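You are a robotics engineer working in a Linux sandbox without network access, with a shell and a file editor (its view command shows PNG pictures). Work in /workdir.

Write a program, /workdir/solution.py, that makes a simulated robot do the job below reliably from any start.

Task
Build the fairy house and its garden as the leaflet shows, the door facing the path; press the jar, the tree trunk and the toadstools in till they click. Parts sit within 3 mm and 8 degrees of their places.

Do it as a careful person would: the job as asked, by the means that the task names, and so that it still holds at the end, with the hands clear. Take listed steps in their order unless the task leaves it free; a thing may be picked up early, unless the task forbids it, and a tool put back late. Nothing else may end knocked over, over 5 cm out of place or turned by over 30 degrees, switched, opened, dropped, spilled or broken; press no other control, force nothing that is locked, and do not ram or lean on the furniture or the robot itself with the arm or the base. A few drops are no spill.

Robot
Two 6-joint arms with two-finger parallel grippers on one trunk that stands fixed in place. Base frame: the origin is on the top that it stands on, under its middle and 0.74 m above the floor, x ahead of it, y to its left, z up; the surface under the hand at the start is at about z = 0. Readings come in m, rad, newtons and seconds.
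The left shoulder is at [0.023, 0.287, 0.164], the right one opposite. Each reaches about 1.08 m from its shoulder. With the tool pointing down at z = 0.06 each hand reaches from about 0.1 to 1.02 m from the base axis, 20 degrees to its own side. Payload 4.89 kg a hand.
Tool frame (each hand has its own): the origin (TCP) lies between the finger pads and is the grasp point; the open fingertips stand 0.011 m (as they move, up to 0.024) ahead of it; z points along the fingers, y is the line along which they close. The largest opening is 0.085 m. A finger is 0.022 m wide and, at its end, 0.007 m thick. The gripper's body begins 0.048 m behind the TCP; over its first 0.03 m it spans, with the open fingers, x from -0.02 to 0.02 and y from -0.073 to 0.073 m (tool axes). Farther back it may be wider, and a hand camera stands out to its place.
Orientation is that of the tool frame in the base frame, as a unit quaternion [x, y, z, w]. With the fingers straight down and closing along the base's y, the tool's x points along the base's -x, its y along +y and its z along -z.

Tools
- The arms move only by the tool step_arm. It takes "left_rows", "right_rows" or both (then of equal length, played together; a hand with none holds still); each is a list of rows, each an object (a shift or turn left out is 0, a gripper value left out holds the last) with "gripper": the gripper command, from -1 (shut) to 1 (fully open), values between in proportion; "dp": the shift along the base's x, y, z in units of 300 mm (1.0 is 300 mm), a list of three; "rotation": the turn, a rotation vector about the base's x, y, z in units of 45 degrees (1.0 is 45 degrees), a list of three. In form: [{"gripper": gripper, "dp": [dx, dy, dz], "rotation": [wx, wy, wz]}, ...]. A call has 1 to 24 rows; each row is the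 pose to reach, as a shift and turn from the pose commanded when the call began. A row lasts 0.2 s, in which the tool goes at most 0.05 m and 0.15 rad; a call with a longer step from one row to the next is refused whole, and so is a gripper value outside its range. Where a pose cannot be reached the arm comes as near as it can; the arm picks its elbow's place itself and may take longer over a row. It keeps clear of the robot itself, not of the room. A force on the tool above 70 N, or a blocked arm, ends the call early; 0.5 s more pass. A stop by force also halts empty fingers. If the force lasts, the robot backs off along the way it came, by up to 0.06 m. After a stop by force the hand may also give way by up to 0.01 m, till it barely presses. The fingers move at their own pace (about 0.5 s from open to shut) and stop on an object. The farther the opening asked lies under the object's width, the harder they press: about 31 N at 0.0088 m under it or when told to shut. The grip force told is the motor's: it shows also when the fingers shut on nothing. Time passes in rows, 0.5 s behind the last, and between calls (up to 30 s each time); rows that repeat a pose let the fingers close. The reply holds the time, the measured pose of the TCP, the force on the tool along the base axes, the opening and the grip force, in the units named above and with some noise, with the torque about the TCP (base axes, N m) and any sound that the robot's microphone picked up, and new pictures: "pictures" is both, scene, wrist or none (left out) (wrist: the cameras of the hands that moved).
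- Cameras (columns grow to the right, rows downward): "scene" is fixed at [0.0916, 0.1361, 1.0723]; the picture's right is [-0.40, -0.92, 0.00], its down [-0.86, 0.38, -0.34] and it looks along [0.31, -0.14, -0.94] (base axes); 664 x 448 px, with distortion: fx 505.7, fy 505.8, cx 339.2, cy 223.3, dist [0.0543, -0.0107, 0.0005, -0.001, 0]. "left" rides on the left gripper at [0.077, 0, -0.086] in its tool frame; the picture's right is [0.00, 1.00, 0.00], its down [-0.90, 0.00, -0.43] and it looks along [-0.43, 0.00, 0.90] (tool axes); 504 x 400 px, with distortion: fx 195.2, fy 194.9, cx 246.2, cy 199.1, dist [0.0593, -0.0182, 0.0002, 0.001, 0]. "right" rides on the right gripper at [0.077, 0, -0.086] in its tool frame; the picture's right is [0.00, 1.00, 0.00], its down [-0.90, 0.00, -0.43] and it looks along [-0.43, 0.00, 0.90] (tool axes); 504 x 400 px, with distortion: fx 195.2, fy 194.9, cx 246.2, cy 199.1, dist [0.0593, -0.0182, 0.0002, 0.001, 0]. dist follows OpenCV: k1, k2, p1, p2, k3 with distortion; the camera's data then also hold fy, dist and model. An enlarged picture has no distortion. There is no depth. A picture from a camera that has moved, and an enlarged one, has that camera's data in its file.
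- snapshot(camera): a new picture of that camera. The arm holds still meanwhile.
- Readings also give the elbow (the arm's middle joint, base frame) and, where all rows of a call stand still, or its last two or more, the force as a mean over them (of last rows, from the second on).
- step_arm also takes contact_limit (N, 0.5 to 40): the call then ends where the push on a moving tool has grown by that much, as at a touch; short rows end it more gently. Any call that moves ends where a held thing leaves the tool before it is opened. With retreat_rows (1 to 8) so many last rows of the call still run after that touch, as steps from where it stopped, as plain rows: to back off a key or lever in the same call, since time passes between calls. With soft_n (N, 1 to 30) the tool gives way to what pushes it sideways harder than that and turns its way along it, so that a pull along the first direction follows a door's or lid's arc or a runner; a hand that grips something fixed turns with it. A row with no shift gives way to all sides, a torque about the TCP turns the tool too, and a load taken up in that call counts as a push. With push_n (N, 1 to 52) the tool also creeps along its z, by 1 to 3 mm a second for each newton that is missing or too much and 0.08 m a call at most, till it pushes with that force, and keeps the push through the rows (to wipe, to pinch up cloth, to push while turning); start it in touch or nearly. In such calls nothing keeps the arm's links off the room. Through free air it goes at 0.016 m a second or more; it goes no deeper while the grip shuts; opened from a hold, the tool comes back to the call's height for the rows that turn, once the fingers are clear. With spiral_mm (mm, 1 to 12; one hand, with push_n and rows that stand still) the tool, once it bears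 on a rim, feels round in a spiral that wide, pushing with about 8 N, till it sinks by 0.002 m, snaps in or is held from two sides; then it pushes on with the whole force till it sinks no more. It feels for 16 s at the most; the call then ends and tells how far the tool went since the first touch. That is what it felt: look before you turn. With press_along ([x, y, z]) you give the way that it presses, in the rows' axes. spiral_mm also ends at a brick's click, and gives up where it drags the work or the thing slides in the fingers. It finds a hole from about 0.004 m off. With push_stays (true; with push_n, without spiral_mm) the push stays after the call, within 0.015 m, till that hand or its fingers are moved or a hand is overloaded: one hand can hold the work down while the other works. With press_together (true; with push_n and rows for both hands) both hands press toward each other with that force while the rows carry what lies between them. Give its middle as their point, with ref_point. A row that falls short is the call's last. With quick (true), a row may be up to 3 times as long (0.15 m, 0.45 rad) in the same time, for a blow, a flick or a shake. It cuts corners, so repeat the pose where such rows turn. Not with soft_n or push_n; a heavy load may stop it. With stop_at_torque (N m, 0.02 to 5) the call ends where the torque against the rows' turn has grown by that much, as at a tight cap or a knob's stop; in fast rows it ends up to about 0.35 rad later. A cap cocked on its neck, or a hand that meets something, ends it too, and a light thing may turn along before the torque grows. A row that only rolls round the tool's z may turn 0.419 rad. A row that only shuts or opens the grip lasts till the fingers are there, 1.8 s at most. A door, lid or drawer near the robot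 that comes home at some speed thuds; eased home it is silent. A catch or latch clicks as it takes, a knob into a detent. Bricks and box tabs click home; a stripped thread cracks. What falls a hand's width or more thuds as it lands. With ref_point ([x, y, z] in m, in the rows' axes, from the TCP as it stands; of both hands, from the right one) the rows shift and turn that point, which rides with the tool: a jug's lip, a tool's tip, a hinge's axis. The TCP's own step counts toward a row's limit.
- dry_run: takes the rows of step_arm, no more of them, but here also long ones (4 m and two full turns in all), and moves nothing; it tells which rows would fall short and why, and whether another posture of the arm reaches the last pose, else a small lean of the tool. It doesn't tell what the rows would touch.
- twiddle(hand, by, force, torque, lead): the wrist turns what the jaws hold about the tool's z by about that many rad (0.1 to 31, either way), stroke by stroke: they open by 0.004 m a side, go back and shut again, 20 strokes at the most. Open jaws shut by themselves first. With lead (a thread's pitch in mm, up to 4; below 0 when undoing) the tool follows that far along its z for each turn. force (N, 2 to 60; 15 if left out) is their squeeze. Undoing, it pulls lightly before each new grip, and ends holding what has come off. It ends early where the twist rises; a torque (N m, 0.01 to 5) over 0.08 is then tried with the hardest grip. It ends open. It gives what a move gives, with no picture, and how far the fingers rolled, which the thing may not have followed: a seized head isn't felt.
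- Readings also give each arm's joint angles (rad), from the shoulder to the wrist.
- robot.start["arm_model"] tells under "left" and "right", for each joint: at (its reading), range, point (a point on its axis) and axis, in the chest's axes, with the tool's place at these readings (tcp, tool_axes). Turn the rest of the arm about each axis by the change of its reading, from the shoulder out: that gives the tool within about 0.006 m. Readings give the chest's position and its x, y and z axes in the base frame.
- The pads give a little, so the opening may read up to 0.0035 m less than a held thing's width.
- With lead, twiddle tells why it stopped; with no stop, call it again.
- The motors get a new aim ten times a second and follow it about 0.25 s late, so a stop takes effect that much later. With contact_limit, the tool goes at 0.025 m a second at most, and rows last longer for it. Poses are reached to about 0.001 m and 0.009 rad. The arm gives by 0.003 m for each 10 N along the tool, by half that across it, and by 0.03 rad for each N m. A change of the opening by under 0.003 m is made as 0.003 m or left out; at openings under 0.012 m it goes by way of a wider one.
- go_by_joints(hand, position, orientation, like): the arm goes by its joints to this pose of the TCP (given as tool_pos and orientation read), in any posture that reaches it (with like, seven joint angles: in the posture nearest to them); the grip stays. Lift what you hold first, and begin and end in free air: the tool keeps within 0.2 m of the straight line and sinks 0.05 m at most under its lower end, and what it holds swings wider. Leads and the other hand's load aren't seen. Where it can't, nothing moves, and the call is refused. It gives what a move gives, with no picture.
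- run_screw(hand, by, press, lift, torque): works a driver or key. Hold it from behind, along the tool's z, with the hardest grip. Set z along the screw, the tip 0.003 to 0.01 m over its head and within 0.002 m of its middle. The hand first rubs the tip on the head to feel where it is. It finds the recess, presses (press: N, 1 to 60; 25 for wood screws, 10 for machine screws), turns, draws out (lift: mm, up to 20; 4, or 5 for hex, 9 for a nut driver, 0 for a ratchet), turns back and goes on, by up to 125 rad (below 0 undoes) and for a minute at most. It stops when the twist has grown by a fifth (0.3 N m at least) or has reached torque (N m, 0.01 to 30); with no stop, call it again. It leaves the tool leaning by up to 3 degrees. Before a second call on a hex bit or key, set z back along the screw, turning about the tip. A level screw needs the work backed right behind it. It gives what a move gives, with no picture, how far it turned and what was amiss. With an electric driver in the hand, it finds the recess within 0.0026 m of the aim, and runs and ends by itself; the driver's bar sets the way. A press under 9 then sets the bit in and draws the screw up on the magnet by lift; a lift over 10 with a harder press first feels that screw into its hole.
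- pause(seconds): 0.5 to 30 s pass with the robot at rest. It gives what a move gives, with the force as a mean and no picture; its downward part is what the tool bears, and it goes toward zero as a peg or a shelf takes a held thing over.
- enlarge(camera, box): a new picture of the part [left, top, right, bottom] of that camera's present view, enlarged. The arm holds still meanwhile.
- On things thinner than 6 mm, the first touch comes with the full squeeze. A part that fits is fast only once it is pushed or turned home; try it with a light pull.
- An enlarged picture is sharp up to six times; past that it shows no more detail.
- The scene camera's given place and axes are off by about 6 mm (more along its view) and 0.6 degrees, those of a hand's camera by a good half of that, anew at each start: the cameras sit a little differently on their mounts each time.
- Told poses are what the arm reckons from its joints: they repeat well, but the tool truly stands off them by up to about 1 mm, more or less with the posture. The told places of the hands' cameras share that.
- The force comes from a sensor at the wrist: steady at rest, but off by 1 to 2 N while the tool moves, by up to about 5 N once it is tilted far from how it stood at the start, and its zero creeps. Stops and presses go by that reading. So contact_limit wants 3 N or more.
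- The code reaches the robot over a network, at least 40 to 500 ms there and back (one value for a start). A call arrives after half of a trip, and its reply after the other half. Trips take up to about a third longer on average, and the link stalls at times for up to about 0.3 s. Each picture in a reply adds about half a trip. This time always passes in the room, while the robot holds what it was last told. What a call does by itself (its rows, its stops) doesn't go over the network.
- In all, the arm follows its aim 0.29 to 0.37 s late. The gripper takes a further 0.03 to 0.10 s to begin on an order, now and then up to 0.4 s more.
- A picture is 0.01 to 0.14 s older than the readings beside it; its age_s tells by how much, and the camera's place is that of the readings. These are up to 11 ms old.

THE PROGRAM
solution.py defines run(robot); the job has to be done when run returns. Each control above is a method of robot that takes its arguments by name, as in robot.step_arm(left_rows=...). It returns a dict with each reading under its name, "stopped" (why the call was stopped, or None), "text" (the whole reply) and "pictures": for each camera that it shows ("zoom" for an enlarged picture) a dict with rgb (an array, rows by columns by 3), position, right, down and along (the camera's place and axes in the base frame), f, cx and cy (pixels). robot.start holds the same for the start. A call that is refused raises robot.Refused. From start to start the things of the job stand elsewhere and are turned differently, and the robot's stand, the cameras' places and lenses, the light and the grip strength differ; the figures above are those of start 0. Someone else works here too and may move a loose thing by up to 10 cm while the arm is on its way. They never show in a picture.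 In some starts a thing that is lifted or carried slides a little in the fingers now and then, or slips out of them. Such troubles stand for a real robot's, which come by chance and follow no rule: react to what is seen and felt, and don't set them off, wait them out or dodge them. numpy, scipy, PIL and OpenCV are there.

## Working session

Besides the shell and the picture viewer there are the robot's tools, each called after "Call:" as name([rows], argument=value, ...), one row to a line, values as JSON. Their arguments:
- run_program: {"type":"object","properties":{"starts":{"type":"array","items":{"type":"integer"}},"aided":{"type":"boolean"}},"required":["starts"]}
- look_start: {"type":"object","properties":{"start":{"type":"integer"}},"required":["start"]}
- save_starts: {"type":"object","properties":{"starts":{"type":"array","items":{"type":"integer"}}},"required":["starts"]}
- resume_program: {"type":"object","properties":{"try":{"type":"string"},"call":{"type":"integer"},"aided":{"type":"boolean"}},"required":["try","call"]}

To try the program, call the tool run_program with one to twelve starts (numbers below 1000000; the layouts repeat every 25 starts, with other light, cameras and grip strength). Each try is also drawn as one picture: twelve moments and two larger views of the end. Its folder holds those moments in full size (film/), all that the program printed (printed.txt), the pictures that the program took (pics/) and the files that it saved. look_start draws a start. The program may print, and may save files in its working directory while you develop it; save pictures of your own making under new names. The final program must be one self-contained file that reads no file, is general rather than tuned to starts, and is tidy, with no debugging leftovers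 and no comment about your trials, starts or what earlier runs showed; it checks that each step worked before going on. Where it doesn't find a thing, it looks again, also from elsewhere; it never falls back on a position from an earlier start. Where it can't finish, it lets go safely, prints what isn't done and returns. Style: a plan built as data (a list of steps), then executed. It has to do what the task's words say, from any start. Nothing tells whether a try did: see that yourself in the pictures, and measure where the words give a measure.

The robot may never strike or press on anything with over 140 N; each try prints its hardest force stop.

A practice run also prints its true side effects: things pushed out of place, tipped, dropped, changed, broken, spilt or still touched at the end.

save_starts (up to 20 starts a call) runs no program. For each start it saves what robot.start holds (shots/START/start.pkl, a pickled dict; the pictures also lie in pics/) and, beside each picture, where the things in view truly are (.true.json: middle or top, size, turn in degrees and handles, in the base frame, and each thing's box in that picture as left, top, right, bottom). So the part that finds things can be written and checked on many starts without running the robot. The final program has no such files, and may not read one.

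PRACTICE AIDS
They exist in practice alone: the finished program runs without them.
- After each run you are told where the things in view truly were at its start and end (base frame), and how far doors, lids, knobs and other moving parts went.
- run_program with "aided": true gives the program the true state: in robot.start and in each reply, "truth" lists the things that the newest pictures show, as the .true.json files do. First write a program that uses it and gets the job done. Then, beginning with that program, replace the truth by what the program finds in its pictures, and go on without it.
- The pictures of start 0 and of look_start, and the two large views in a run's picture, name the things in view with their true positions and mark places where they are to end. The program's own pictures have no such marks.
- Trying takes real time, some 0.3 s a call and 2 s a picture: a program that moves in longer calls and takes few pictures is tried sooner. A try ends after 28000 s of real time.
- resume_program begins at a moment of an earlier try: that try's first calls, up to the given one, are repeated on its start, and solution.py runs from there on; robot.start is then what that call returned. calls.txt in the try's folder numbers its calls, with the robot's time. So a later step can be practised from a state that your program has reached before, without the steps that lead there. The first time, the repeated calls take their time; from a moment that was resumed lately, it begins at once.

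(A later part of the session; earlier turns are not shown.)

View /workdir/dev/a.png

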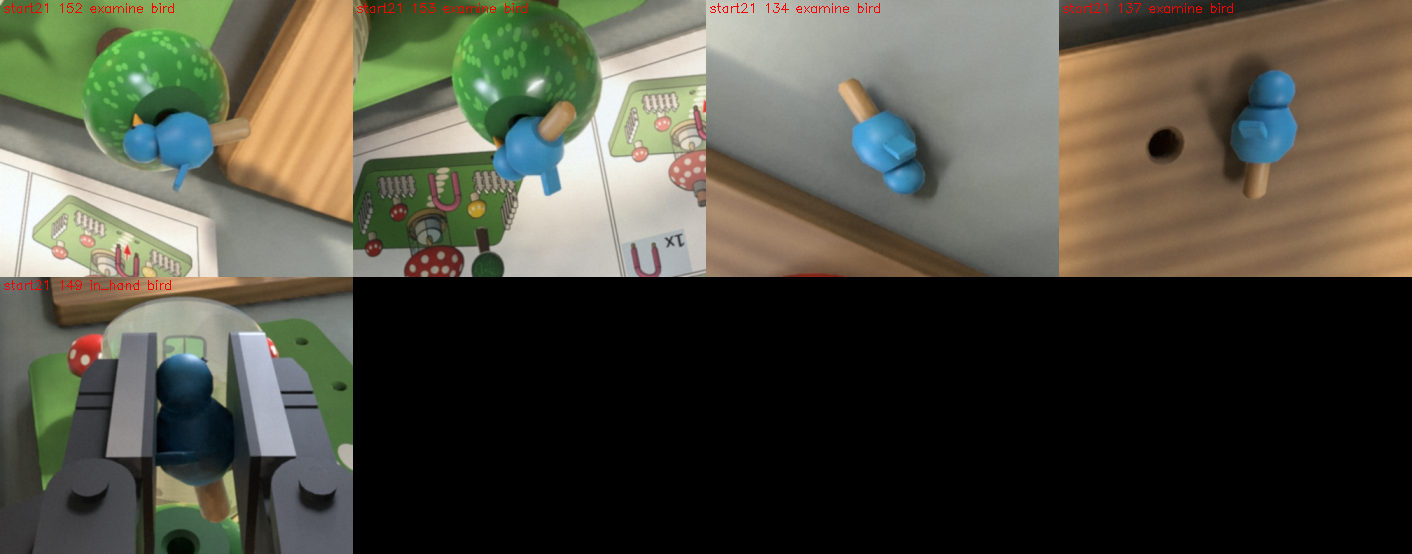

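```bash
cd /workdir; wc -l src/*; ls runs | tail -20
```

```text
   81 src/00_head.py
  161 src/10_shapes.py
  114 src/20_arm.py
  165 src/30_room.py
  169 src/40_motion.py
   32 src/45_colour.py
  115 src/50_view.py
  123 src/55_fit.py
  191 src/60_search.py
   45 src/65_label.py
  198 src/70_find.py
  176 src/75_grasp.py
  160 src/80_handle.py
  136 src/90_plan.py
 1866 total
015_start13
015_start2
015_start5
015_start8
015_start9
016_start11
016_start12
016_start13
016_start14
016_start15
016_start18
016_start19
016_start2
016_start20
016_start21
016_start4
016_start8
017_start12
018_start14
019_start4
```

```bash
cd /workdir; cat src/75_grasp.py
```

```text
# ---------------------------------------------------------------- choosing grasps

# A grip, in millimetres and degrees: the height on the part's axis that the pads close on, the part's width there,
# the turns of the closing line about that axis (None for any), the most pitch, how little the grip is liked, and
# how much wider the fingers must open because they only roll the part into that grip.
Grip = namedtuple("Grip", "height width turns pitch cost wider", defaults=(None, 140, 0, 0))
ANY_TURN = range(0, 360, 15)
GRIPS = {
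    "candle": [Grip(13, 35.8)],
    "jar": [Grip(62, 58, pitch=60), Grip(46, 58, cost=0.2)],
    "yellow toadstool": [Grip(31, 26)],
    "red toadstool": [Grip(31, 26)],
    "trunk": [Grip(42, 14.3), Grip(28, 15.5, cost=0.5)],
    "crown": [Grip(19, 42.8)],
    "bird": [Grip(18.3, 16.3, (70, 80, 90, 100, 110, 250, 260, 270, 280, 290)),
             Grip(18.3, 16.3, (45, 60, 120, 135, 225, 240, 300, 315), cost=1, wider=9),
             Grip(18.3, 16.3, (30, 150, 210, 330), cost=3, wider=12)],
    "roof": [Grip(43, 21, pitch=15)],
    "pot": [Grip(26, 16)],
    "fence": [Grip(32, 6.3, (0, 180), pitch=30), Grip(27, 58, (90, 270), cost=1)],
    "arch": [Grip(62, 8.6, (0, 180), pitch=30), Grip(38, 42.6, (90, 270), cost=1)],
}
DEPTHS = {7: 0, 10: 0.1, 4.5: 0.6, 3: 1.5}           # how far the fingertips reach past the grip, and the cost
OFFSETS = {0: 0, -4: 0.4, 4: 0.4, -7: 1.2, 7: 1.2}   # how far the grip lies off the pads' middle, and the cost
LYING = {"jar": 90, "yellow toadstool": 73, "red toadstool": 73, "trunk": 88, "pot": 86, "candle": 90}
SLACK, MOST_LEAN, MOST_SLANT = 0.004, 92, 0.45
DROPS = {0: 0, 0.003: 1.5, 0.006: 4}                 # how far above its seat a part may be let go, and the cost

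# Tool poses in the part's frame, their costs, the width between the shut pads, and the extra opening needed.
Family = namedtuple("Family", "tools costs width wider")
Move = namedtuple("Move", "cost hand grip family pick_opening end put_opening")


def closing_turns(pose, choice):
    """The turns about a part's axis, out of a choice or else any, at which the closing line lies about level."""
    up = pose[2, :3]
    turns = (heading(up) if norm(up[:2]) > 0.01 else 0) + np.array(ANY_TURN) if choice is None else choice
    return [yaw for yaw in turns if abs(up @ turn("z", yaw)[:3, 1]) < (0.06 if choice is None else MOST_SLANT)]


def grasps(thing, pose):
    """The families of grasps by which a part in a pose can be put into its seat."""
    for grip in GRIPS[thing.kind]:
        turns = closing_turns(pose, grip.turns)
        pitches = [pitch for pitch in np.arange(-135, 136, 7.5) if abs(pitch) <= grip.pitch]
        tip = fingertip(grip.width * MM)
        aims = np.array([shift(z=grip.height * MM) @ tool_facing(yaw, pitch) for yaw in turns for pitch in pitches])
        nudges = np.array([shift(offset * MM, 0, depth * MM - tip) for depth in DEPTHS for offset in OFFSETS])
        costs = grip.cost + np.add.outer([*DEPTHS.values()], [*OFFSETS.values()]).ravel()
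        if len(aims):
            yield Family((aims[:, None] @ nudges).reshape(-1, 4, 4), np.tile(costs, len(aims)), grip.width * MM, grip.wider * MM)


def contacts(points):
    """Where closing pads meet points that are given from between the fingertips, and how unsafe that hold is."""
    x, y, z = points.T
    on_pads, well_inside = (np.abs(x) < 0.011) & (z < 0.002), (np.abs(x) < 0.008) & (z < -0.002) & (z > -0.033)
    if not well_inside.any() or np.ptp(y[on_pads]) > np.ptp(y[on_pads & (z < -0.002)]) + 0.0006:
        return 0, 0, np.inf
    low, high = y[on_pads].min(), y[on_pads].max()
    a, b = (points[on_pads & (np.abs(y - side) < 0.0004), ::2] for side in (low, high))
    askew = norm(np.maximum(np.maximum(a.min(axis=0) - b.max(axis=0), b.min(axis=0) - a.max(axis=0)), 0))
    on_edges = high - low - np.ptp(y[well_inside])
    return low, high, 30 * askew / max(high - low, MM) + 3 * on_edges / MM


def pinches(thing, pose):
    """The families of other grasps, with a level closing line, for getting a part out of a tight place."""
    points = moved(pose, np.vstack([piece.wire(thing.radius / 16) for piece in thing.pieces if piece.faces is None]))
    sites, centre = moved(pose, np.outer(np.linspace(0.4, 1.6, 5), thing.middle)), moved(pose, thing.middle)[0]
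    found, floor = {}, points[:, 2].min() + 0.0018
    for site, yaw, pitch, aside in product(sites, ANY_TURN, range(-68, 69, 17), (0, -0.003, 0.003, -0.006, 0.006)):
        tips = shift(*site) @ tool_facing(heading(pose[:3, 2]) + yaw, pitch) @ shift(aside, 0, 0.008)
        tips = raised(tips, floor + 0.011 * abs(tips[2, 0]))
        low, high, cost = contacts(moved(inv(tips), points))
        if cost < 20 and 0.007 < (width := round((high - low) / 0.002) * 0.002) < WIDEST - SLACK:
            cost += 1 + 60 * norm(np.cross(site - centre, tips[:3, 1])) + abs(aside) / 0.006
            tool = inv(pose) @ tips @ shift(0, (low + high) / 2, -fingertip(width))
            found.setdefault(width, []).append((tool, cost))
    return [Family(*map(np.array, zip(*grips)), width, min(SLACK, WIDEST - SLACK - width)) for width, grips in found.items()]


def lean_cost(ups, tools):
    """The cost of each tool pose (rows) for each way that may be up in the part's frame (columns)."""
    lean, sideways = np.degrees(np.arccos(np.clip(-tools[:, :3, 2] @ ups.T, -1, 1))), np.abs(tools[:, :3, 1] @ ups.T)
    return np.where((lean < MOST_LEAN) & (sideways < MOST_SLANT), 0.5 * (lean / 30) ** 2 + 10 * sideways, np.inf)


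def tightness(room):
    return np.interp(room, (0, *FINGER_ROOM), (1e3, 2, 0.8, 0.3, 0))


class Planner:
    """Chooses a hand and a grasp."""

    def __init__(self, arms):
        self.arms, self.room = arms, arms.room

    def best_move(self, thing, start, ends, families):
        """The best way of taking a part from one pose to any of some others; None if there is none."""
        best, ends = None, np.array(ends).reshape(-1, 4, 4)
        ups, which = np.unique(ends[:, 2, :3].round(4), axis=0, return_inverse=True)
        for family in families if len(ends) else ():
            costs = family.costs + self.room.whims(len(family.costs))
            costs = costs[:, None] + lean_cost(start[None, 2, :3], family.tools) + lean_cost(ups, family.tools)
            least = costs.min(axis=1)
            costs[costs > least[:, None] + 2] = np.inf
            order = np.argsort(least)[:np.isfinite(least).sum()]
            for batch, hand in product(np.array_split(order, len(order) * max(len(ends) // max(len(ups), 1), 8) // 1500 + 1), PARKED):
                if len(batch) == 0 or best and least[batch[0]] + 0.3 > best.cost:
                    break
                move = self.best_of(thing, hand, start, ends, family, family.tools[batch], costs[batch][:, which.ravel()])
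                best = move if move and (best is None or move.cost < best.cost) else best
        return best

    def best_of(self, thing, hand, start, ends, family, grips, costs):
        opening = family.width + SLACK
        pick_room = self.room.finger_room(hand, start @ grips, opening + family.wider, None if family.wider else thing)
        rows, columns = np.nonzero(np.isfinite(costs) & (pick_room > 0)[:, None])
        if len(rows) == 0:
            return None
        puts = ends[columns] @ grips[rows]
        put_room = self.room.finger_room(hand, puts, opening, thing)
        first, last = joints_for(hand, start @ grips[rows]), joints_for(hand, puts)
        effort = np.nan_to_num(0.15 * norm(last - first, axis=1) + 0.02 * (first[:, 5] ** 2 + last[:, 5] ** 2))
        total = costs[rows, columns] + tightness(pick_room[rows]) + tightness(put_room) + effort + 0.2 * (hand != self.arms.active)
        best = total.argmin()
        if put_room[best] == 0:
            return None
        pick_opening, put_opening = (min(opening + room, WIDEST) for room in (pick_room[rows[best]] + family.wider, put_room[best]))
        return Move(total[best], hand, grips[rows[best]], family, pick_opening, ends[columns[best]], put_opening)

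    def rests(self, thing, attitudes, turns=range(0, 360, 30)):
        """Poses in which a part rests on a free spot in one of these attitudes."""
        centred = [shift(*-moved(attitude, thing.middle)[0]) @ attitude for attitude in attitudes]
        resting = [shift(z=-moved(attitude, thing.points)[:, 2].min()) @ attitude for attitude in centred]
        return [shift(*spot) @ turn("z", yaw) @ attitude
                for spot in self.room.free_spots(thing, 6) for yaw in turns for attitude in resting]

    def finishing_move(self, thing, start, goals):
        """The best move to a goal or to just above it; a lying bird may first go in facing any way."""
        choices, best = {0: goals}, None
        if thing.kind == "bird" and start[2, 2] < 0.9:
            choices[1.5] = [goals[0] @ turn("z", yaw) for yaw in ANY_TURN]
        for (cost, ends), (drop, drop_cost) in product(choices.items(), DROPS.items()):
            if best is None or cost + drop_cost + 1 < best.cost:
                move = self.best_move(thing, start, shift(z=drop) @ np.reshape(ends, (-1, 4, 4)), grasps(thing, start))
                if move and (best is None or move.cost + cost + drop_cost < best.cost):
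                    best = move._replace(cost=move.cost + cost + drop_cost)
        return best

    def detour(self, thing, goals, stops, families):
        """The move to one of the stops from which a finishing move is possible."""
        for _ in range(10):
            move = self.best_move(thing, thing.pose, stops, families)
            if move is None or self.finishing_move(thing, move.end, goals):
                return move
            stops = [stop for stop in stops if norm(stop[:3, 2:] - move.end[:3, 2:]) > MM]
        return None

    def aside(self, thing):
        """A move that puts a part on a free spot, lying as it does now."""
        stops = self.rests(thing, [thing.pose], range(0, 360, 60))
        return self.best_move(thing, thing.pose, stops, [*grasps(thing, thing.pose), *pinches(thing, thing.pose)])

    def plan(self, thing, goals):
        """The move to a goal or, failing that, to a pose from which there is a better way on; None if there is none."""
        if move := self.finishing_move(thing, thing.pose, goals):
            return move
        rolls = closing_turns(thing.pose, None) if thing.kind in LYING else ()
        lying = self.rests(thing, [turn("y", -LYING[thing.kind]) @ turn("z", -roll) for roll in rolls])
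        elsewhere = self.rests(thing, [thing.pose], range(0, 360, 60))
        return (self.detour(thing, goals, lying or elsewhere, list(grasps(thing, thing.pose)))
                or self.detour(thing, goals, elsewhere, pinches(thing, thing.pose)) or self.aside(thing))
```

```bash
cd /workdir; cat src/00_head.py src/80_handle.py src/90_plan.py
```

```text
"""Builds the fairy house and its garden in the leaflet's order.

Every part has a shape model.  The hand cameras fit these models to pictures, a planner
chooses a hand and a grasp that suit both the place where a part lies and its seat, and
each step is looked at afterwards and repeated until the part sits where it should.
Lengths are in metres, except in the tables that say millimetres; poses are 4x4 matrices.
"""
from collections import namedtuple
from contextlib import suppress
from dataclasses import dataclass, replace
from functools import cached_property, lru_cache
from itertools import islice, product

import cv2
import numpy as np
from numpy.linalg import inv, norm
from scipy import fft
from scipy.spatial import ConvexHull
from scipy.spatial.transform import Rotation

MM = 0.001
UP = np.array([0.0, 0.0, 1.0])


class Setback(Exception):
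    """An action did not work out; the caller looks again and tries anew."""


# ---------------------------------------------------------------- geometry

def shift(x=0.0, y=0.0, z=0.0):
    pose = np.eye(4)
    pose[:3, 3] = x, y, z
    return pose


@lru_cache(maxsize=4096)
def turn(axis, degrees):
    pose = np.eye(4)
    pose[:3, :3] = Rotation.from_euler(axis, degrees, degrees=True).as_matrix()
    return pose


def twist(vector):
    """The pose for a shift (first three numbers) and a rotation vector (last three)."""
    pose = shift(*vector[:3])
    pose[:3, :3] = cv2.Rodrigues(np.array(vector[3:], float))[0]
    return pose


def moved(pose, points):
    return points @ np.swapaxes(pose[..., :3, :3], -1, -2) + pose[..., None, :3, 3]


def gap(start, end):
    """The shift and the rotation vector, in base axes, that lead from one pose to another."""
    return end[:3, 3] - start[:3, 3], Rotation.from_matrix(end[:3, :3] @ start[:3, :3].T).as_rotvec()


def unit(vectors):
    return vectors / np.maximum(norm(vectors, axis=-1, keepdims=True), 1e-12)


def angle(a, b):
    return np.degrees(np.arccos(np.clip(np.sum(unit(a) * unit(b), axis=-1), -1, 1)))


def heading(vector):
    return float(np.degrees(np.arctan2(vector[1], vector[0])))


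def direction(azimuth, lean):
    """The unit vector that leans away from the vertical towards an azimuth."""
    return (turn("z", azimuth) @ turn("y", lean))[:3, 2]


def tool_facing(yaw, pitch=0.0):
    """Fingers down, then leant about the closing line, then turned about the vertical."""
    return turn("z", yaw) @ turn("y", 180 + pitch)


# ---------------------------------------------------------------- picking up, putting down and pressing

LIGHT_PUSH, FIRM_PUSH, CLICK_PUSH = 9, 17, 40       # newtons
DOWN, ON_THE_RIM = 0.003, 0.007                     # heights above its seat up to which a part is down, or in its hole
EMPTY = 0.003                                       # fingers that shut farther hold nothing


class Hands:
    """Handles one part at a time.  A grip is the tool's pose in the frame of the part."""

    def __init__(self, finder):
        self.finder, self.arms, self.room = finder, finder.arms, finder.room
        self.grip = None

    def approach(self, hand, tool, opening):
        """Sets the fingers and brings the hand to hover over a pose."""
        self.arms.take(hand)
        self.arms.grip(hand, opening)
        self.arms.go(hand, self.room.hover(hand, tool, opening))

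    def line_up(self, hand, tool):
        self.arms.straight(hand, raised(tool, self.arms.tool(hand)[2, 3]))

    def rise(self, hand):
        tool = self.arms.tool(hand)
        self.arms.straight(hand, self.room.hover(hand, tool, self.arms.opening(hand), self.arms.load), 0.012)

    def hold(self, thing, grip):
        self.room.held, self.grip, thing.pose, thing.built = thing, grip, None, False
        self.arms.load = moved(inv(grip), thing.points[::max(1, len(thing.points) // 250)])

    def let_go(self, hand, opening):
        thing, pose = self.room.held, self.arms.tool(hand) @ inv(self.grip)
        self.arms.grip(hand, opening)
        thing.pose, self.room.held, self.arms.load = pose, None, None
        self.rise(hand)

    def still_holds(self, hand):
        """Feels whether the part is still between the fingers, and notes it as lost if it is not."""
        self.arms.grip(hand, 0)
        if self.arms.opening(hand) < EMPTY:
            self.room.held.lost_at, self.room.held, self.arms.load = self.arms.tool(hand)[:3, 3] * (1, 1, 0), None, None
        return self.room.held is not None

    def get_clear(self):
        """After a setback: puts down what the hand may still hold, right where it is, and lifts the hand."""
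        hand = self.arms.active
        if self.room.held and self.still_holds(hand):
            tool = self.arms.tool(hand)
            self.arms.lower(hand, shift(z=-moved(tool, self.arms.load)[:, 2].min()) @ tool)
            self.let_go(hand, self.arms.opening(hand) + 0.008)
        elif hand:
            self.rise(hand)

    def pick_up(self, thing, move):
        hand, family = move.hand, move.family
        self.approach(hand, thing.pose @ move.grip, move.pick_opening)
        self.finder.track(thing, hand, thing.centre, thing.radius + 0.015)
        self.line_up(hand, thing.pose @ move.grip)
        if self.arms.lower(hand, thing.pose @ move.grip) > 0.002:
            raise Setback(f"the fingers met something on their way to the {thing.name}")
        self.arms.grip(hand, 0)
        width = self.arms.opening(hand)
        if not family.width - 0.005 < width < family.width + 0.0025:
            self.arms.grip(hand, move.pick_opening)
            raise Setback(f"the fingers closed to {width / MM:.0f} mm on the {thing.name}, which is not as planned")
        self.hold(thing, inv(thing.pose) @ self.arms.tool(hand))

    def transfer(self, thing, move, step=None):
        """Carries out a move.  `step` is the step of the plan, if the move ends in the part's seat."""
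        hand, start = move.hand, thing.pose
        self.pick_up(thing, move)
        try:
            self.rise(hand)
            self.seat(thing, move, step) if step else self.set_down(thing, move, move.end)
        except Setback:
            if self.still_holds(hand):
                self.set_down(thing, move, start)
                self.let_go(hand, move.pick_opening)
            raise
        self.let_go(hand, move.put_opening)

    def adjust(self, thing, move):
        """Carries out a small move without taking the part out of its hole."""
        change = move.end @ inv(thing.pose)
        self.pick_up(thing, move)
        here = self.arms.tool(move.hand)
        target = change @ here
        target[2, 3] = here[2, 3]
        self.arms.run(move.hand, line(here, target, MM), contact_limit=2 * TOUCH)
        self.let_go(move.hand, move.put_opening)

    def bring(self, thing, move, end):
        """Hovers with a part over a pose."""
        self.arms.go(move.hand, self.room.hover(move.hand, end @ self.grip, move.put_opening, self.arms.load))
        if self.arms.opening(move.hand) < EMPTY:
            raise Setback(f"the {thing.name} has slipped out of the fingers")

    def set_down(self, thing, move, end):
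        self.bring(thing, move, end)
        self.line_up(move.hand, end @ self.grip)
        self.arms.lower(move.hand, shift(z=-0.001) @ end @ self.grip)

    def seat(self, thing, move, step):
        """Takes the part in the hand to its seat and puts it in.  A small slide in the fingers is at first left to the hole."""
        hand, slab, host = move.hand, self.room.slab, self.room.things[step.host]
        end, rolled = move.end.copy(), move.family.wider > 0
        drop = (inv(slab.pose) @ end)[2, 3] - step.height * MM
        for small in (0 if rolled else max(0.0045, 0.15 * thing.radius), 0):
            self.bring(thing, move, end)
            seen = self.finder.in_hand(thing, hand, self.grip, rolled)
            if norm(gap(inv(seen), inv(self.grip))[0]) > small:
                self.hold(thing, seen)
                self.bring(thing, move, end)
            held = [replace(thing, pose=self.arms.tool(hand) @ inv(self.grip))]
            self.finder.track(host, hand, end[:3, 3], 0.09 if host is slab else host.radius + 0.015, held)
            end[:2, 3] = end[:2, 3] if host is slab else host.top[:2]
            target = end @ self.grip
            if not self.room.finger_room(hand, shift(z=0.006) @ target[None], move.family.width, spare=0)[0]:
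                raise Setback(f"the {thing.name} has slid too far for its seat")
            self.line_up(hand, target)
            if self.insert(thing, hand, target, drop, step.clicks):
                return
            self.rise(hand)
        raise Setback(f"the {thing.name} does not go into its seat")

    def insert(self, thing, hand, target, drop, clicks):
        """Lowers a part into its hole, feeling for it if need be, and tells whether it went in."""
        arms, clicks_before = self.arms, self.arms.clicks

        def short():
            return arms.above(hand, target) if arms.clicks == clicks_before else 0.0

        arms.lower(hand, shift(z=-0.001 - drop) @ target)
        if short() > DOWN:
            arms.press(hand, LIGHT_PUSH, short())
        if short() > ON_THE_RIM:
            arms.feel_for_hole(hand)
        if short() > (ON_THE_RIM if clicks else DOWN):
            arms.press(hand, FIRM_PUSH, short())
        if clicks and arms.clicks == clicks_before and short() < ON_THE_RIM:
            arms.press(hand, CLICK_PUSH, short() + 0.003)
        thing.clicked = clicks and arms.clicks > clicks_before
        return short() < ON_THE_RIM

    def press_home(self, thing):
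        """Presses on top of a part with the shut fingertips."""
        tools = np.array([shift(*thing.top) @ tool_facing(yaw, pitch) @ shift(z=-fingertip(0))
                          for pitch in (0, -15, 15) for yaw in sorted(range(-180, 180, 15), key=abs)])
        for hand in sorted(PARKED, key=lambda hand: hand != self.arms.active):
            for tool in tools[self.room.finger_room(hand, shift(z=-0.008) @ tools, 0, thing) > 0][:1]:
                self.approach(hand, tool, 0)
                if self.arms.lower(hand, shift(z=-0.002) @ tool) > ON_THE_RIM:
                    raise Setback(f"the fingers met something on their way to the {thing.name}")
                self.arms.press(hand, CLICK_PUSH, 0.012)
                thing.clicked = True
                return self.rise(hand)
        raise Setback(f"the fingers cannot press on the {thing.name}")


# ---------------------------------------------------------------- the plan

# A step: the part, its seat on the slab (millimetres, degrees), what it sits on, and whether it clicks in.
Step = namedtuple("Step", "name kind at height yaw host clicks", defaults=(0, "slab", False))
PLAN = [
    Step("candle", "candle", RING, 28.5),
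    Step("jar", "jar", RING, 22, clicks=True),
    Step("yellow toadstool", "yellow toadstool", STOOL_SEATS[0], 11, clicks=True),
    Step("front red toadstool", "red toadstool", STOOL_SEATS[1], 11, clicks=True),
    Step("back red toadstool", "red toadstool", STOOL_SEATS[2], 11, clicks=True),
    Step("tree trunk", "trunk", TRUNK_SEAT, 11, clicks=True),
    Step("tree crown", "crown", TRUNK_SEAT, 62, host="tree trunk"),
    Step("bird", "bird", TRUNK_SEAT, 89, host="tree crown"),
    Step("roof", "roof", RING, 92, host="jar"),
    Step("chimney pot", "pot", RING, 131, host="roof"),
    Step("left side fence", "fence", (-107, -14), 11, 90),
    Step("left front fence", "fence", (-72, -68), 11),
    Step("right front fence", "fence", (72, -68), 11),
    Step("right side fence", "fence", (107, -14), 11, 90),
    Step("arch", "arch", (0, -68), 11),
]
SAME_TURNS = {"jar": (0,), "bird": (0,), "fence": (0, 180), "arch": (0, 180)}
HIDDEN_AT_THE_END = ("candle", "jar", "trunk")
NEAR_ENOUGH, STRAIGHT_ENOUGH = 0.003, 8
STRICTNESS = (0.7,) * 5 + (1,) * 7                  # for each attempt at a step, the share of these that is accepted
TROUBLES = (Setback, ValueError, IndexError, cv2.error)


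class Builder:
    def __init__(self, robot):
        supports = [Thing("slab", "slab"), Thing("leaflet", "leaflet"), Thing("left board", "board"), Thing("right board", "board")]
        self.room = Room(supports + [Thing(step.name, step.kind) for step in PLAN])
        self.arms = Arms(robot, self.room)
        self.finder = Finder(Eyes(robot, self.arms))
        self.planner, self.hands = Planner(self.arms), Hands(self.finder)

    def seats(self, step):
        seat = self.room.slab.pose @ shift(*np.r_[step.at, step.height] * MM) @ turn("z", step.yaw)
        return [seat @ turn("z", yaw) for yaw in SAME_TURNS.get(step.kind, ANY_TURN)]

    def misfit(self, step):
        """The seat that suits a part's turn best, the shift of the part's middle from it, and the angle."""
        thing = self.room.things[step.name]
        turned, seat = min(((np.degrees(norm(gap(seat, thing.pose)[1])), seat) for seat in self.seats(step)),
                           key=lambda pair: pair[0])
        if step.kind not in SAME_TURNS or thing.clicked and not thing.facing_known:
            turned = angle(thing.pose[:3, 2], UP)
        elif not thing.facing_known:
            turned = 180
        return seat, thing.centre - moved(seat, thing.middle)[0], turned

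    def sits_well(self, step, strictness):
        _, offset, turned = self.misfit(step)
        return norm(offset) < strictness * NEAR_ENOUGH and turned < strictness * STRAIGHT_ENOUGH

    def advance(self, step, strictness):
        """Looks at a part and does the next thing that it needs; tells whether it was found in its seat."""
        thing = self.room.things[step.name]
        self.finder.locate(thing)
        if not self.sits_well(step, strictness) and norm(self.misfit(step)[1]) < 0.008:
            self.finder.check_slab()
        seat, offset, turned = self.misfit(step)
        over_its_hole = norm(offset[:2]) < 0.008 and turned < 25 and thing.pose[2, 2] > 0.98
        if self.sits_well(step, strictness) and thing.clicked == step.clicks:
            thing.built = True
        elif over_its_hole and step.clicks and (offset[2] > 0.0015 or not thing.clicked) and offset[2] < 0.009:
            self.hands.press_home(thing)
        elif over_its_hole and abs(offset[2]) < 0.0015 and (move := self.planner.finishing_move(thing, thing.pose, [seat])):
            self.hands.adjust(thing, move)
        else:
            self.carry(step, thing)
        return thing.built

    def carry(self, step, thing):
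        """Takes a part to its seat or to a better place to start from, or else makes room round it."""
        thing.clicked, seats = False, self.seats(step)
        if move := self.planner.plan(thing, seats if thing.facing_known else self.planner.rests(thing, [np.eye(4)])):
            into_seat = norm(move.end[:3, 3] - seats[0][:3, 3]) < max(DROPS) + MM
            return self.hands.transfer(thing, move, step if into_seat else None)
        for other in self.room.neighbours(thing):
            if self.finder.examine(other) and (move := self.planner.aside(other)):
                return self.hands.transfer(other, move)
        raise Setback(f"the fingers cannot get at the {thing.name}")

    def build(self, step):
        self.room.things[step.name].built, self.room.whim = False, 0.0
        for strictness in STRICTNESS:
            try:
                if self.advance(step, strictness):
                    return
            except TROUBLES as trouble:
                print(f"{step.name}: {trouble}; trying again")
                self.room.whim += 0.4
                self.recover(step)
        raise Setback(f"the {step.name} could not be put in its place")

    def recover(self, step):
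        """Gets the hand clear and checks what else may have moved."""
        thing = self.room.things[step.name]
        with suppress(*TROUBLES):
            self.hands.get_clear()
            self.arms.park()
            self.finder.check_slab()
            self.finder.look_round(thing.lost_at if thing.pose is None else thing.centre)

    def prepare(self):
        self.arms.clear_the_table()
        for attempts_left in (2, 1, 0):
            try:
                return self.finder.map_the_table()
            except TROUBLES:
                self.room.whim += 0.8
                if not attempts_left:
                    raise

    def inspect(self):
        """The steps whose parts no longer seem to sit in their places."""
        views = self.finder.check_slab()
        parts = [(step, self.room.things[step.name]) for step in PLAN if step.kind not in HIDDEN_AT_THE_END]
        return [step for step, part in parts if agreement(part, part.pose, views, self.room.known(part)) < LIKELY]


def run(robot):
    builder = Builder(robot)
    try:
        builder.prepare()
        for step in PLAN:
            builder.build(step)
        for step in builder.inspect():
            builder.build(step)
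        print("The fairy house and its garden are built.")
    except TROUBLES as trouble:
        print(f"Stopped: {trouble}. Not done:", ", ".join(part.name for part in builder.room.parts if not part.built))
    with suppress(*TROUBLES):
        builder.hands.get_clear()
        builder.arms.park()
```

```bash
cd /workdir; cat src/10_shapes.py src/30_room.py
```

```text
# ---------------------------------------------------------------- shapes (millimetres)

@dataclass(eq=False)
class Piece:
    """A convex piece of one colour.  A piece with `faces` is a print on a surface that faces that way."""
    colour: str
    points: np.ndarray
    faces: np.ndarray = None

    @cached_property
    def planes(self):
        return np.unique(ConvexHull(self.points).equations.round(7), axis=0)

    @cached_property
    def middle(self):
        return (self.points.min(axis=0) + self.points.max(axis=0)) / 2

    @cached_property
    def size(self):
        return np.ptp(self.points, axis=0).max()

    def wire(self, pitch):
        """Points along the edges, about a pitch apart."""
        edges = np.unique(np.sort(ConvexHull(self.points).simplices[:, [0, 1, 1, 2, 2, 0]].reshape(-1, 2)), axis=0)
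        points = np.vstack([np.linspace(a, b, int(norm(b - a) / pitch) + 2) for a, b in self.points[edges]])
        return points[np.unique(np.rint(1.5 * points / pitch), axis=0, return_index=True)[1]]

    def contains(self, points, slack=0.0):
        return (points @ self.planes[:, :3].T + self.planes[:, 3] < slack).all(axis=-1)


def circle(count):
    angles = np.arange(count) * 2 * np.pi / count
    return np.c_[np.cos(angles), np.sin(angles)]


def lathe(colour, *profile, at=(0, 0)):
    """A solid of revolution from (radius, height) pairs."""
    rim = circle(48 if max(profile)[0] > 12 else 24)
    return Piece(colour, np.vstack([np.c_[at + r * rim, np.full(len(rim), h)] for r, h in profile]) * MM)


def arc(radius, height, middle, start=-90, end=90):
    """The (radius, height) pairs along an ellipse, between two latitudes."""
    return [(radius * np.cos(a), middle + height * np.sin(a)) for a in np.radians(np.linspace(start, end, 11))]


def solid(colour, corners):
    return Piece(colour, np.array(list(corners), float) * MM)


def picket(x):
    outline = [(-3.6, 11), (3.6, 11), (3.6, 39), (0, 44), (-3.6, 39)]
    return solid("white", [(x + across, y, z) for across, z in outline for y in (-3.15, 3.15)])


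def plate(colour, length, width, height, corner):
    rim = corner * circle(32)
    rim += np.sign(rim + 1e-6) * [length / 2 - corner, width / 2 - corner]
    return solid(colour, [(*p, z) for p in rim for z in (0, height)])


def spot(colour, radii, height, at=(0, 0), faces=UP):
    return Piece(colour, np.c_[at + circle(48) * radii, np.full(48, height)] * MM, faces)


def peg(radius, x=0):
    return lathe("peg", (radius - 0.8, 0), (radius, 1), (radius, 11), at=(x, 0))


def toadstool(colour):
    return [peg(4), lathe("cream", (6.6, 11), (5.6, 28.6)),
            lathe(colour, (12.6, 28.6), (13.05, 31.5), (12, 35.3), (10.1, 38.6), (7, 41.1), (3, 42.3))]


def hoop(radius, height, tube):
    """A half ring of tube that stands in the x-z plane."""
    rings = [moved(shift(z=height) @ turn("y", -a), np.insert(tube * circle(16) + (radius, 0), 2, 0, axis=1))
             for a in range(0, 181, 20)]
    return [Piece("pink", np.vstack(pair) * MM) for pair in zip(rings, rings[1:])]


STOOL_SEATS = [(-58, -22), (58, -22), (78, 53)]
TRUNK_SEAT, RING = (-86, 54), (0, 30)
SMALL_HOLES = [(s * x, y) for s in (-1, 1) for x, y in [(17, -68), (50, -68), (94, -68), (107, -36), (107, 8)]]
TAIL = solid("blue", [(x, y, z + d) for x in (-2.9, 2.9) for y, z in ((5, 18), (12.9, 22.7)) for d in (-1, 1)])

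SHAPES = {
    "slab": [plate("lawn", 240, 170, 22, 12.7)]
            + [spot("white", (9.35, 6.1), 22.5, (2 * (i % 2) - 1, -7 - 14 * i)) for i in range(6)]
            + [spot("dark", 3.5, 22, at) for at in SMALL_HOLES]
            + [spot("dark", 4.5, 22, at) for at in STOOL_SEATS + [TRUNK_SEAT]]
            + [lathe("wood", (28.8, 22), (28.8, 32), at=RING), spot("dark", 25.5, 32, RING), spot("wood", 21.5, 32, RING)],
    "board": [plate("wood", 200, 240, 18, 6)],
    "leaflet": [solid("paper", [(x, y, z) for x in (-210, 210) for y, z in ((0, 0), (135, 265), (140, 263), (5, 0))])],
    "candle": [lathe("white", (17.9, 0), (17.9, 17.5), (17, 19)),
               lathe("yellow", (3, 19), (4.3, 23.5), (3.2, 30.5), (0.3, 37.5))],
    "jar": [lathe("cream", (29, 15), (29, 75.5)), spot("white", 29, 75.5), spot("white", 29, 15, faces=-UP),
            lathe("glass", (25, 0), (25, 15)), lathe("glass", (29, 75.5), (27, 78))],
    "yellow toadstool": toadstool("yellow"),
    "red toadstool": toadstool("red"),
    "trunk": [peg(4), lathe("bark", (8.5, 11), (6.5, 51)), lathe("peg", (3, 51), (3, 70), (2.2, 71))],
    "crown": [lathe("leaf", *arc(21.4, 22.9, 19, -56, 56)), spot("dark", 3.4, 38), spot("dark", 3.4, 0, faces=-UP)],
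    "bird": [peg(3), lathe("blue", (4.8, 11), (7.3, 14), (8.15, 18), (7.2, 22), (4.8, 25.2)),
             lathe("blue", *arc(5.55, 5.55, 28.5), at=(0, -1.9)), TAIL,
             solid("yellow", [(0, -11.7, 28.7)] + [(x, -5.5, 28.7 + z) for x, z in 2.2 * circle(8)])],
    "roof": [lathe("red", (43.1, 0), (42.2, 5), (39.7, 10), (36, 16), (31, 22), (24, 27), (14, 31), (8, 33)),
             lathe("grey", (10.5, 31), (10.5, 50)), spot("dark", 3.4, 50)],
    "pot": [peg(3), lathe("clay", (7.5, 11), (6.8, 26)), lathe("clay", (8, 26), (8, 30)), spot("grey", 5.5, 30)],
    "fence": [peg(3, -22), peg(3, 22)] + [picket(x) for x in range(-22, 23, 11)]
             + [solid("white", product((-29, 29), (-2, 2), (h - 2, h + 2))) for h in (19.8, 33)],
    "arch": [peg(3, -17), peg(3, 17)] + hoop(17, 47.7, 4.3)
            + [lathe("pink", (4.3, 11), (4.3, 47.7), at=(x, 0)) for x in (-17, 17)],
}
SUPPORTS = ("slab", "board", "leaflet")
PEG_LENGTH = 0.011


@dataclass(eq=False)
class Thing:
    name: str
    kind: str
    pose: np.ndarray = None         # None while it is not known, or the thing is in a hand
    lost_at: np.ndarray = None
    built: bool = False
    clicked: bool = False
    facing_known: bool = True

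    @property
    def pieces(self):
        return SHAPES[self.kind]

    @cached_property
    def points(self):
        return np.vstack([piece.points for piece in self.pieces])

    @cached_property
    def middle(self):
        return (self.points.min(axis=0) + self.points.max(axis=0)) / 2

    @cached_property
    def radius(self):
        return norm(self.points - self.middle, axis=1).max()

    @property
    def centre(self):
        return moved(self.pose, self.middle)[0]

    @property
    def top(self):
        return moved(self.pose, self.points[:, 2].max() * UP)[0]

    def upright(self, pose):
        """The pose with a slight lean taken out."""
        axis = pose[:3, 2] * np.sign(pose[2, 2])
        if angle(axis, UP) > 7:
            return pose
        middle = shift(*moved(pose, self.middle)[0])
        return middle @ twist(np.r_[0, 0, 0, np.cross(axis, UP)]) @ inv(middle) @ pose


# ---------------------------------------------------------------- what the arms must keep clear of

CELL, MAP_CORNER, MAP_SIZE = 0.002, np.array([-0.3, -0.9]), (600, 950)
NEAREST_WALL, WALL_BEHIND_LEAFLET, SIDE_WALL = 0.685, 0.225, -0.69
SHELF_DEPTH, SHELF_HEIGHT = 0.235, 0.585
ABOVE_LEAFLET, ABOVE_PARTS = 0.28, 0.115
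CAMERA_POLE = np.array([(x, 0.0, z, 0.06) for x in (-0.03, 0.02) for z in np.arange(0, 1.0, 0.06)])
FINGER_ROOM = (0.002, 0.004, 0.006, 0.010)
SPARE = 0.006                                   # the arm stays only where it has this much more room than it needs
UNDERSIDE = np.array([direction(a, lean) for a in range(0, 360, 45) for lean in (90, 135)] + [-UP])


class Relief:
    """A height map of the given things.  Whatever stays above it can also rise straight up."""

    def __init__(self, things):
        self.heights = np.zeros(MAP_SIZE, np.float32)
        self.grown = {0: self.heights}
        for thing in things:
            for piece in thing.pieces:
                if piece.faces is None:
                    self.add(piece, thing.pose)

    def add(self, piece, pose):
        corners = (moved(pose, piece.points)[:, :2] - MAP_CORNER) / CELL
        low = np.clip(np.floor(corners.min(axis=0)), 0, MAP_SIZE).astype(int)
        high = np.clip(np.ceil(corners.max(axis=0)) + 1, 0, MAP_SIZE).astype(int)
        window = slice(low[0], high[0]), slice(low[1], high[1])
        planes = piece.planes @ inv(pose)
        room = -(np.moveaxis(np.mgrid[window], 0, -1) * CELL + MAP_CORNER) @ planes[:, :2].T - planes[:, 3]
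        upper = planes[:, 2] > 1e-6
        top = (room[..., upper] / planes[upper, 2]).min(axis=-1)
        bottom = (room[..., ~upper] / np.minimum(planes[~upper, 2], -1e-6)).max(axis=-1)
        self.heights[window] = np.maximum(self.heights[window], np.where(bottom <= top, top, 0))

    def at(self, points, margin=0.0):
        """The greatest height within a margin of each point."""
        cells = round(margin / CELL)
        if cells not in self.grown:
            disc = np.hypot(*np.mgrid[-cells:cells + 1, -cells:cells + 1]) <= cells + 0.45
            self.grown[cells] = cv2.dilate(self.heights, disc.astype(np.uint8))
        index = np.clip(np.rint((points[..., :2] - MAP_CORNER) / CELL).astype(int), 0, np.subtract(MAP_SIZE, 1))
        return self.grown[cells][index[..., 0], index[..., 1]]

    def below(self, points, margin, height):
        """Whether each set of points keeps a margin to the sides and a height above everything."""
        return (points[..., 2] >= self.at(points, margin) + height).all(axis=-1)


class Room:
    """The things whose places are known, the walls, and the robot itself."""

    def __init__(self, things):
        self.things = {thing.name: thing for thing in things}
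        self.parts = [thing for thing in things if thing.kind not in SUPPORTS]
        self.slab, self.leaflet = self.things["slab"], self.things["leaflet"]
        self.held = None
        self.resting_arm = {}
        self.reliefs = {}
        self.random, self.whim = np.random.default_rng(0), 0.0

    def whims(self, count):
        """Chance costs that grow with each setback, so that a new attempt differs from the last."""
        return self.whim * self.random.random(count)

    def known(self, but=None):
        return [thing for thing in self.things.values() if thing.pose is not None and thing is not but]

    def missing(self):
        return [part for part in self.parts if part.pose is None and part is not self.held]

    def neighbours(self, thing):
        """The loose parts that may be in the way of fingers that reach for a thing, the nearest first."""
        gaps = {part: norm(part.centre - thing.centre) - part.radius - thing.radius
                for part in self.known(thing) if part in self.parts and not part.built}
        return sorted((part for part in gaps if gaps[part] < 0.03), key=gaps.get)

    def relief_of(self, things):
        key = b"".join(thing.pose.tobytes() for thing in things)
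        if key not in self.reliefs:
            self.reliefs = dict(list(self.reliefs.items())[-2:])
            self.reliefs[key] = Relief(things)
        return self.reliefs[key]

    def relief(self, but=None):
        return self.relief_of(self.known(but))

    def ground(self):
        return self.relief_of([thing for thing in self.known() if thing.kind in SUPPORTS])

    def reachable(self, hand, tools, spare=0.0):
        """Whether the arm can take each tool pose, clear of the robot, the walls, the shelf and the things."""
        joints = joints_for(hand, tools, 8 * spare)
        free = ~np.isnan(joints[:, 0])
        if free.any():
            body = posture(hand, joints[free])[1]
            wall = NEAREST_WALL if self.leaflet.pose is None else self.leaflet.pose[0, 3] + WALL_BEHIND_LEAFLET
            x, y, z, radius = np.moveaxis(np.hstack(body) + (0, 0, 0, spare), -1, 0)
            shelf = (x + radius > wall - SHELF_DEPTH) & (z + radius > SHELF_HEIGHT)
            good = ~(shelf | (x + radius > wall - 0.02) | (y - radius < SIDE_WALL)).any(axis=1)
            good &= apart(np.hstack([body.links, body.hand]), body.root) > 0.034 + spare
            good &= apart(np.hstack(body[1:]), self.resting_arm[OTHER[hand]]) > 0.066 + spare
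            good &= apart(np.hstack(body[1:]), CAMERA_POLE) > 0.034 + spare
            good &= apart(body.root, CAMERA_POLE) > spare
            low = np.hstack([body.elbow, body.links, body.heel])[:, :, None]
            under = (low[..., :3] + low[..., 3:] * UNDERSIDE).reshape(len(low), -1, 3)
            free[free] = good & self.relief().below(under, 0.018 + spare, 0.014 + spare)
        return free

    def finger_room(self, hand, tools, opening, but=None, spare=SPARE):
        """The sideways room that the fingers have in each tool pose; 0 where they cannot come down to it."""
        fingers, body, _ = gripper(round(opening, 3))
        relief = self.relief(but)
        free = ~np.isnan(joints_for(hand, tools)[:, 0])
        free[free] = relief.below(moved(tools[free], fingers), FINGER_ROOM[0], 0.0012)
        free[free] = relief.below(moved(tools[free], body), 0.006, 0.005)
        for lift in (0, 0.04, 0.08):
            free[free] = self.reachable(hand, shift(z=lift) @ tools[free], spare)
        room = np.zeros(len(tools))
        points = moved(tools[free], fingers)
        room[free] = np.max([margin * relief.below(points, margin, 0.0012) for margin in FINGER_ROOM], axis=0)
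        return room

    def aloft(self, hand, tools, opening, load=None, spare=0.0):
        """Whether the hand, with the points of what it carries, is well clear of everything in each pose."""
        points = moved(tools, np.vstack(gripper(round(opening, 3))[:2] + (() if load is None else (load,))))
        floor = ABOVE_LEAFLET if self.leaflet.pose is None else ABOVE_PARTS if self.missing() else 0
        free = self.relief().below(points, 0.016, 0.015) & (points[..., 2].min(axis=-1, initial=1) > floor)
        free[free] = self.reachable(hand, tools[free], spare)
        return free

    def hover(self, hand, tool, opening, load=None):
        """The lowest pose straight above a tool pose in which the hand is well clear of everything."""
        tools = np.array([shift(z=height) @ tool for height in np.arange(0.016, 0.3, 0.004)])
        for tool in tools[self.aloft(hand, tools, opening, load)]:
            return shift(z=0.002) @ tool
        raise Setback("there is no room for the hand above the place")

    def in_sight(self, hand, tools, target, radius):
        """Whether the arms leave the hand's camera a free view of a ball, from each of some reachable tool poses."""
        along = np.linspace(0, 0.9, 10)[:, None]
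        cone = target + along * ((tools @ CAMERA)[:, None, :3, 3] - target)
        cone = np.dstack([cone, np.broadcast_to(min(radius, 0.03) * (1 - along), (len(tools), 10, 1))])
        arm = np.hstack(posture(hand, joints_for(hand, tools))[1][:-1])
        return (apart(cone, arm) > 0) & (apart(cone, self.resting_arm[OTHER[hand]]) > 0)

    def free_spots(self, thing, count):
        """Level places, well apart, where the thing can be put down with the most room round it."""
        relief, middle = self.relief(thing), self.slab.centre
        spots = np.array(list(product(np.arange(0.18, self.leaflet.pose[0, 3], 0.015),
                                      middle[1] + np.arange(-0.36, 0.36, 0.015), [0.0])))
        spots[:, 2] = relief.at(spots)
        radii = np.arange(0.004, 0.11, 0.008)
        rises = relief.at(spots[:, None, None] + radii[:, None, None] * np.c_[circle(48), np.zeros(48)], 0.004)
        rises = rises - spots[:, 2, None, None]
        level = (np.abs(rises[:, radii < thing.radius + 0.01]) < 0.001).all(axis=(1, 2)) & (spots[:, 2] < 0.025)
        crowding = np.clip(rises.max(axis=2) / 0.03, 0, 1) @ (0.004 / radii)
        cost = 3 * crowding + 2 * norm(spots - thing.centre, axis=1) + 2 * norm(spots - middle, axis=1)
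        chosen = []
        for spot in spots[level][np.argsort(cost[level])]:
            if len(chosen) < count and all(norm(spot - other) > 0.05 for other in chosen):
                chosen.append(spot)
        return chosen
```

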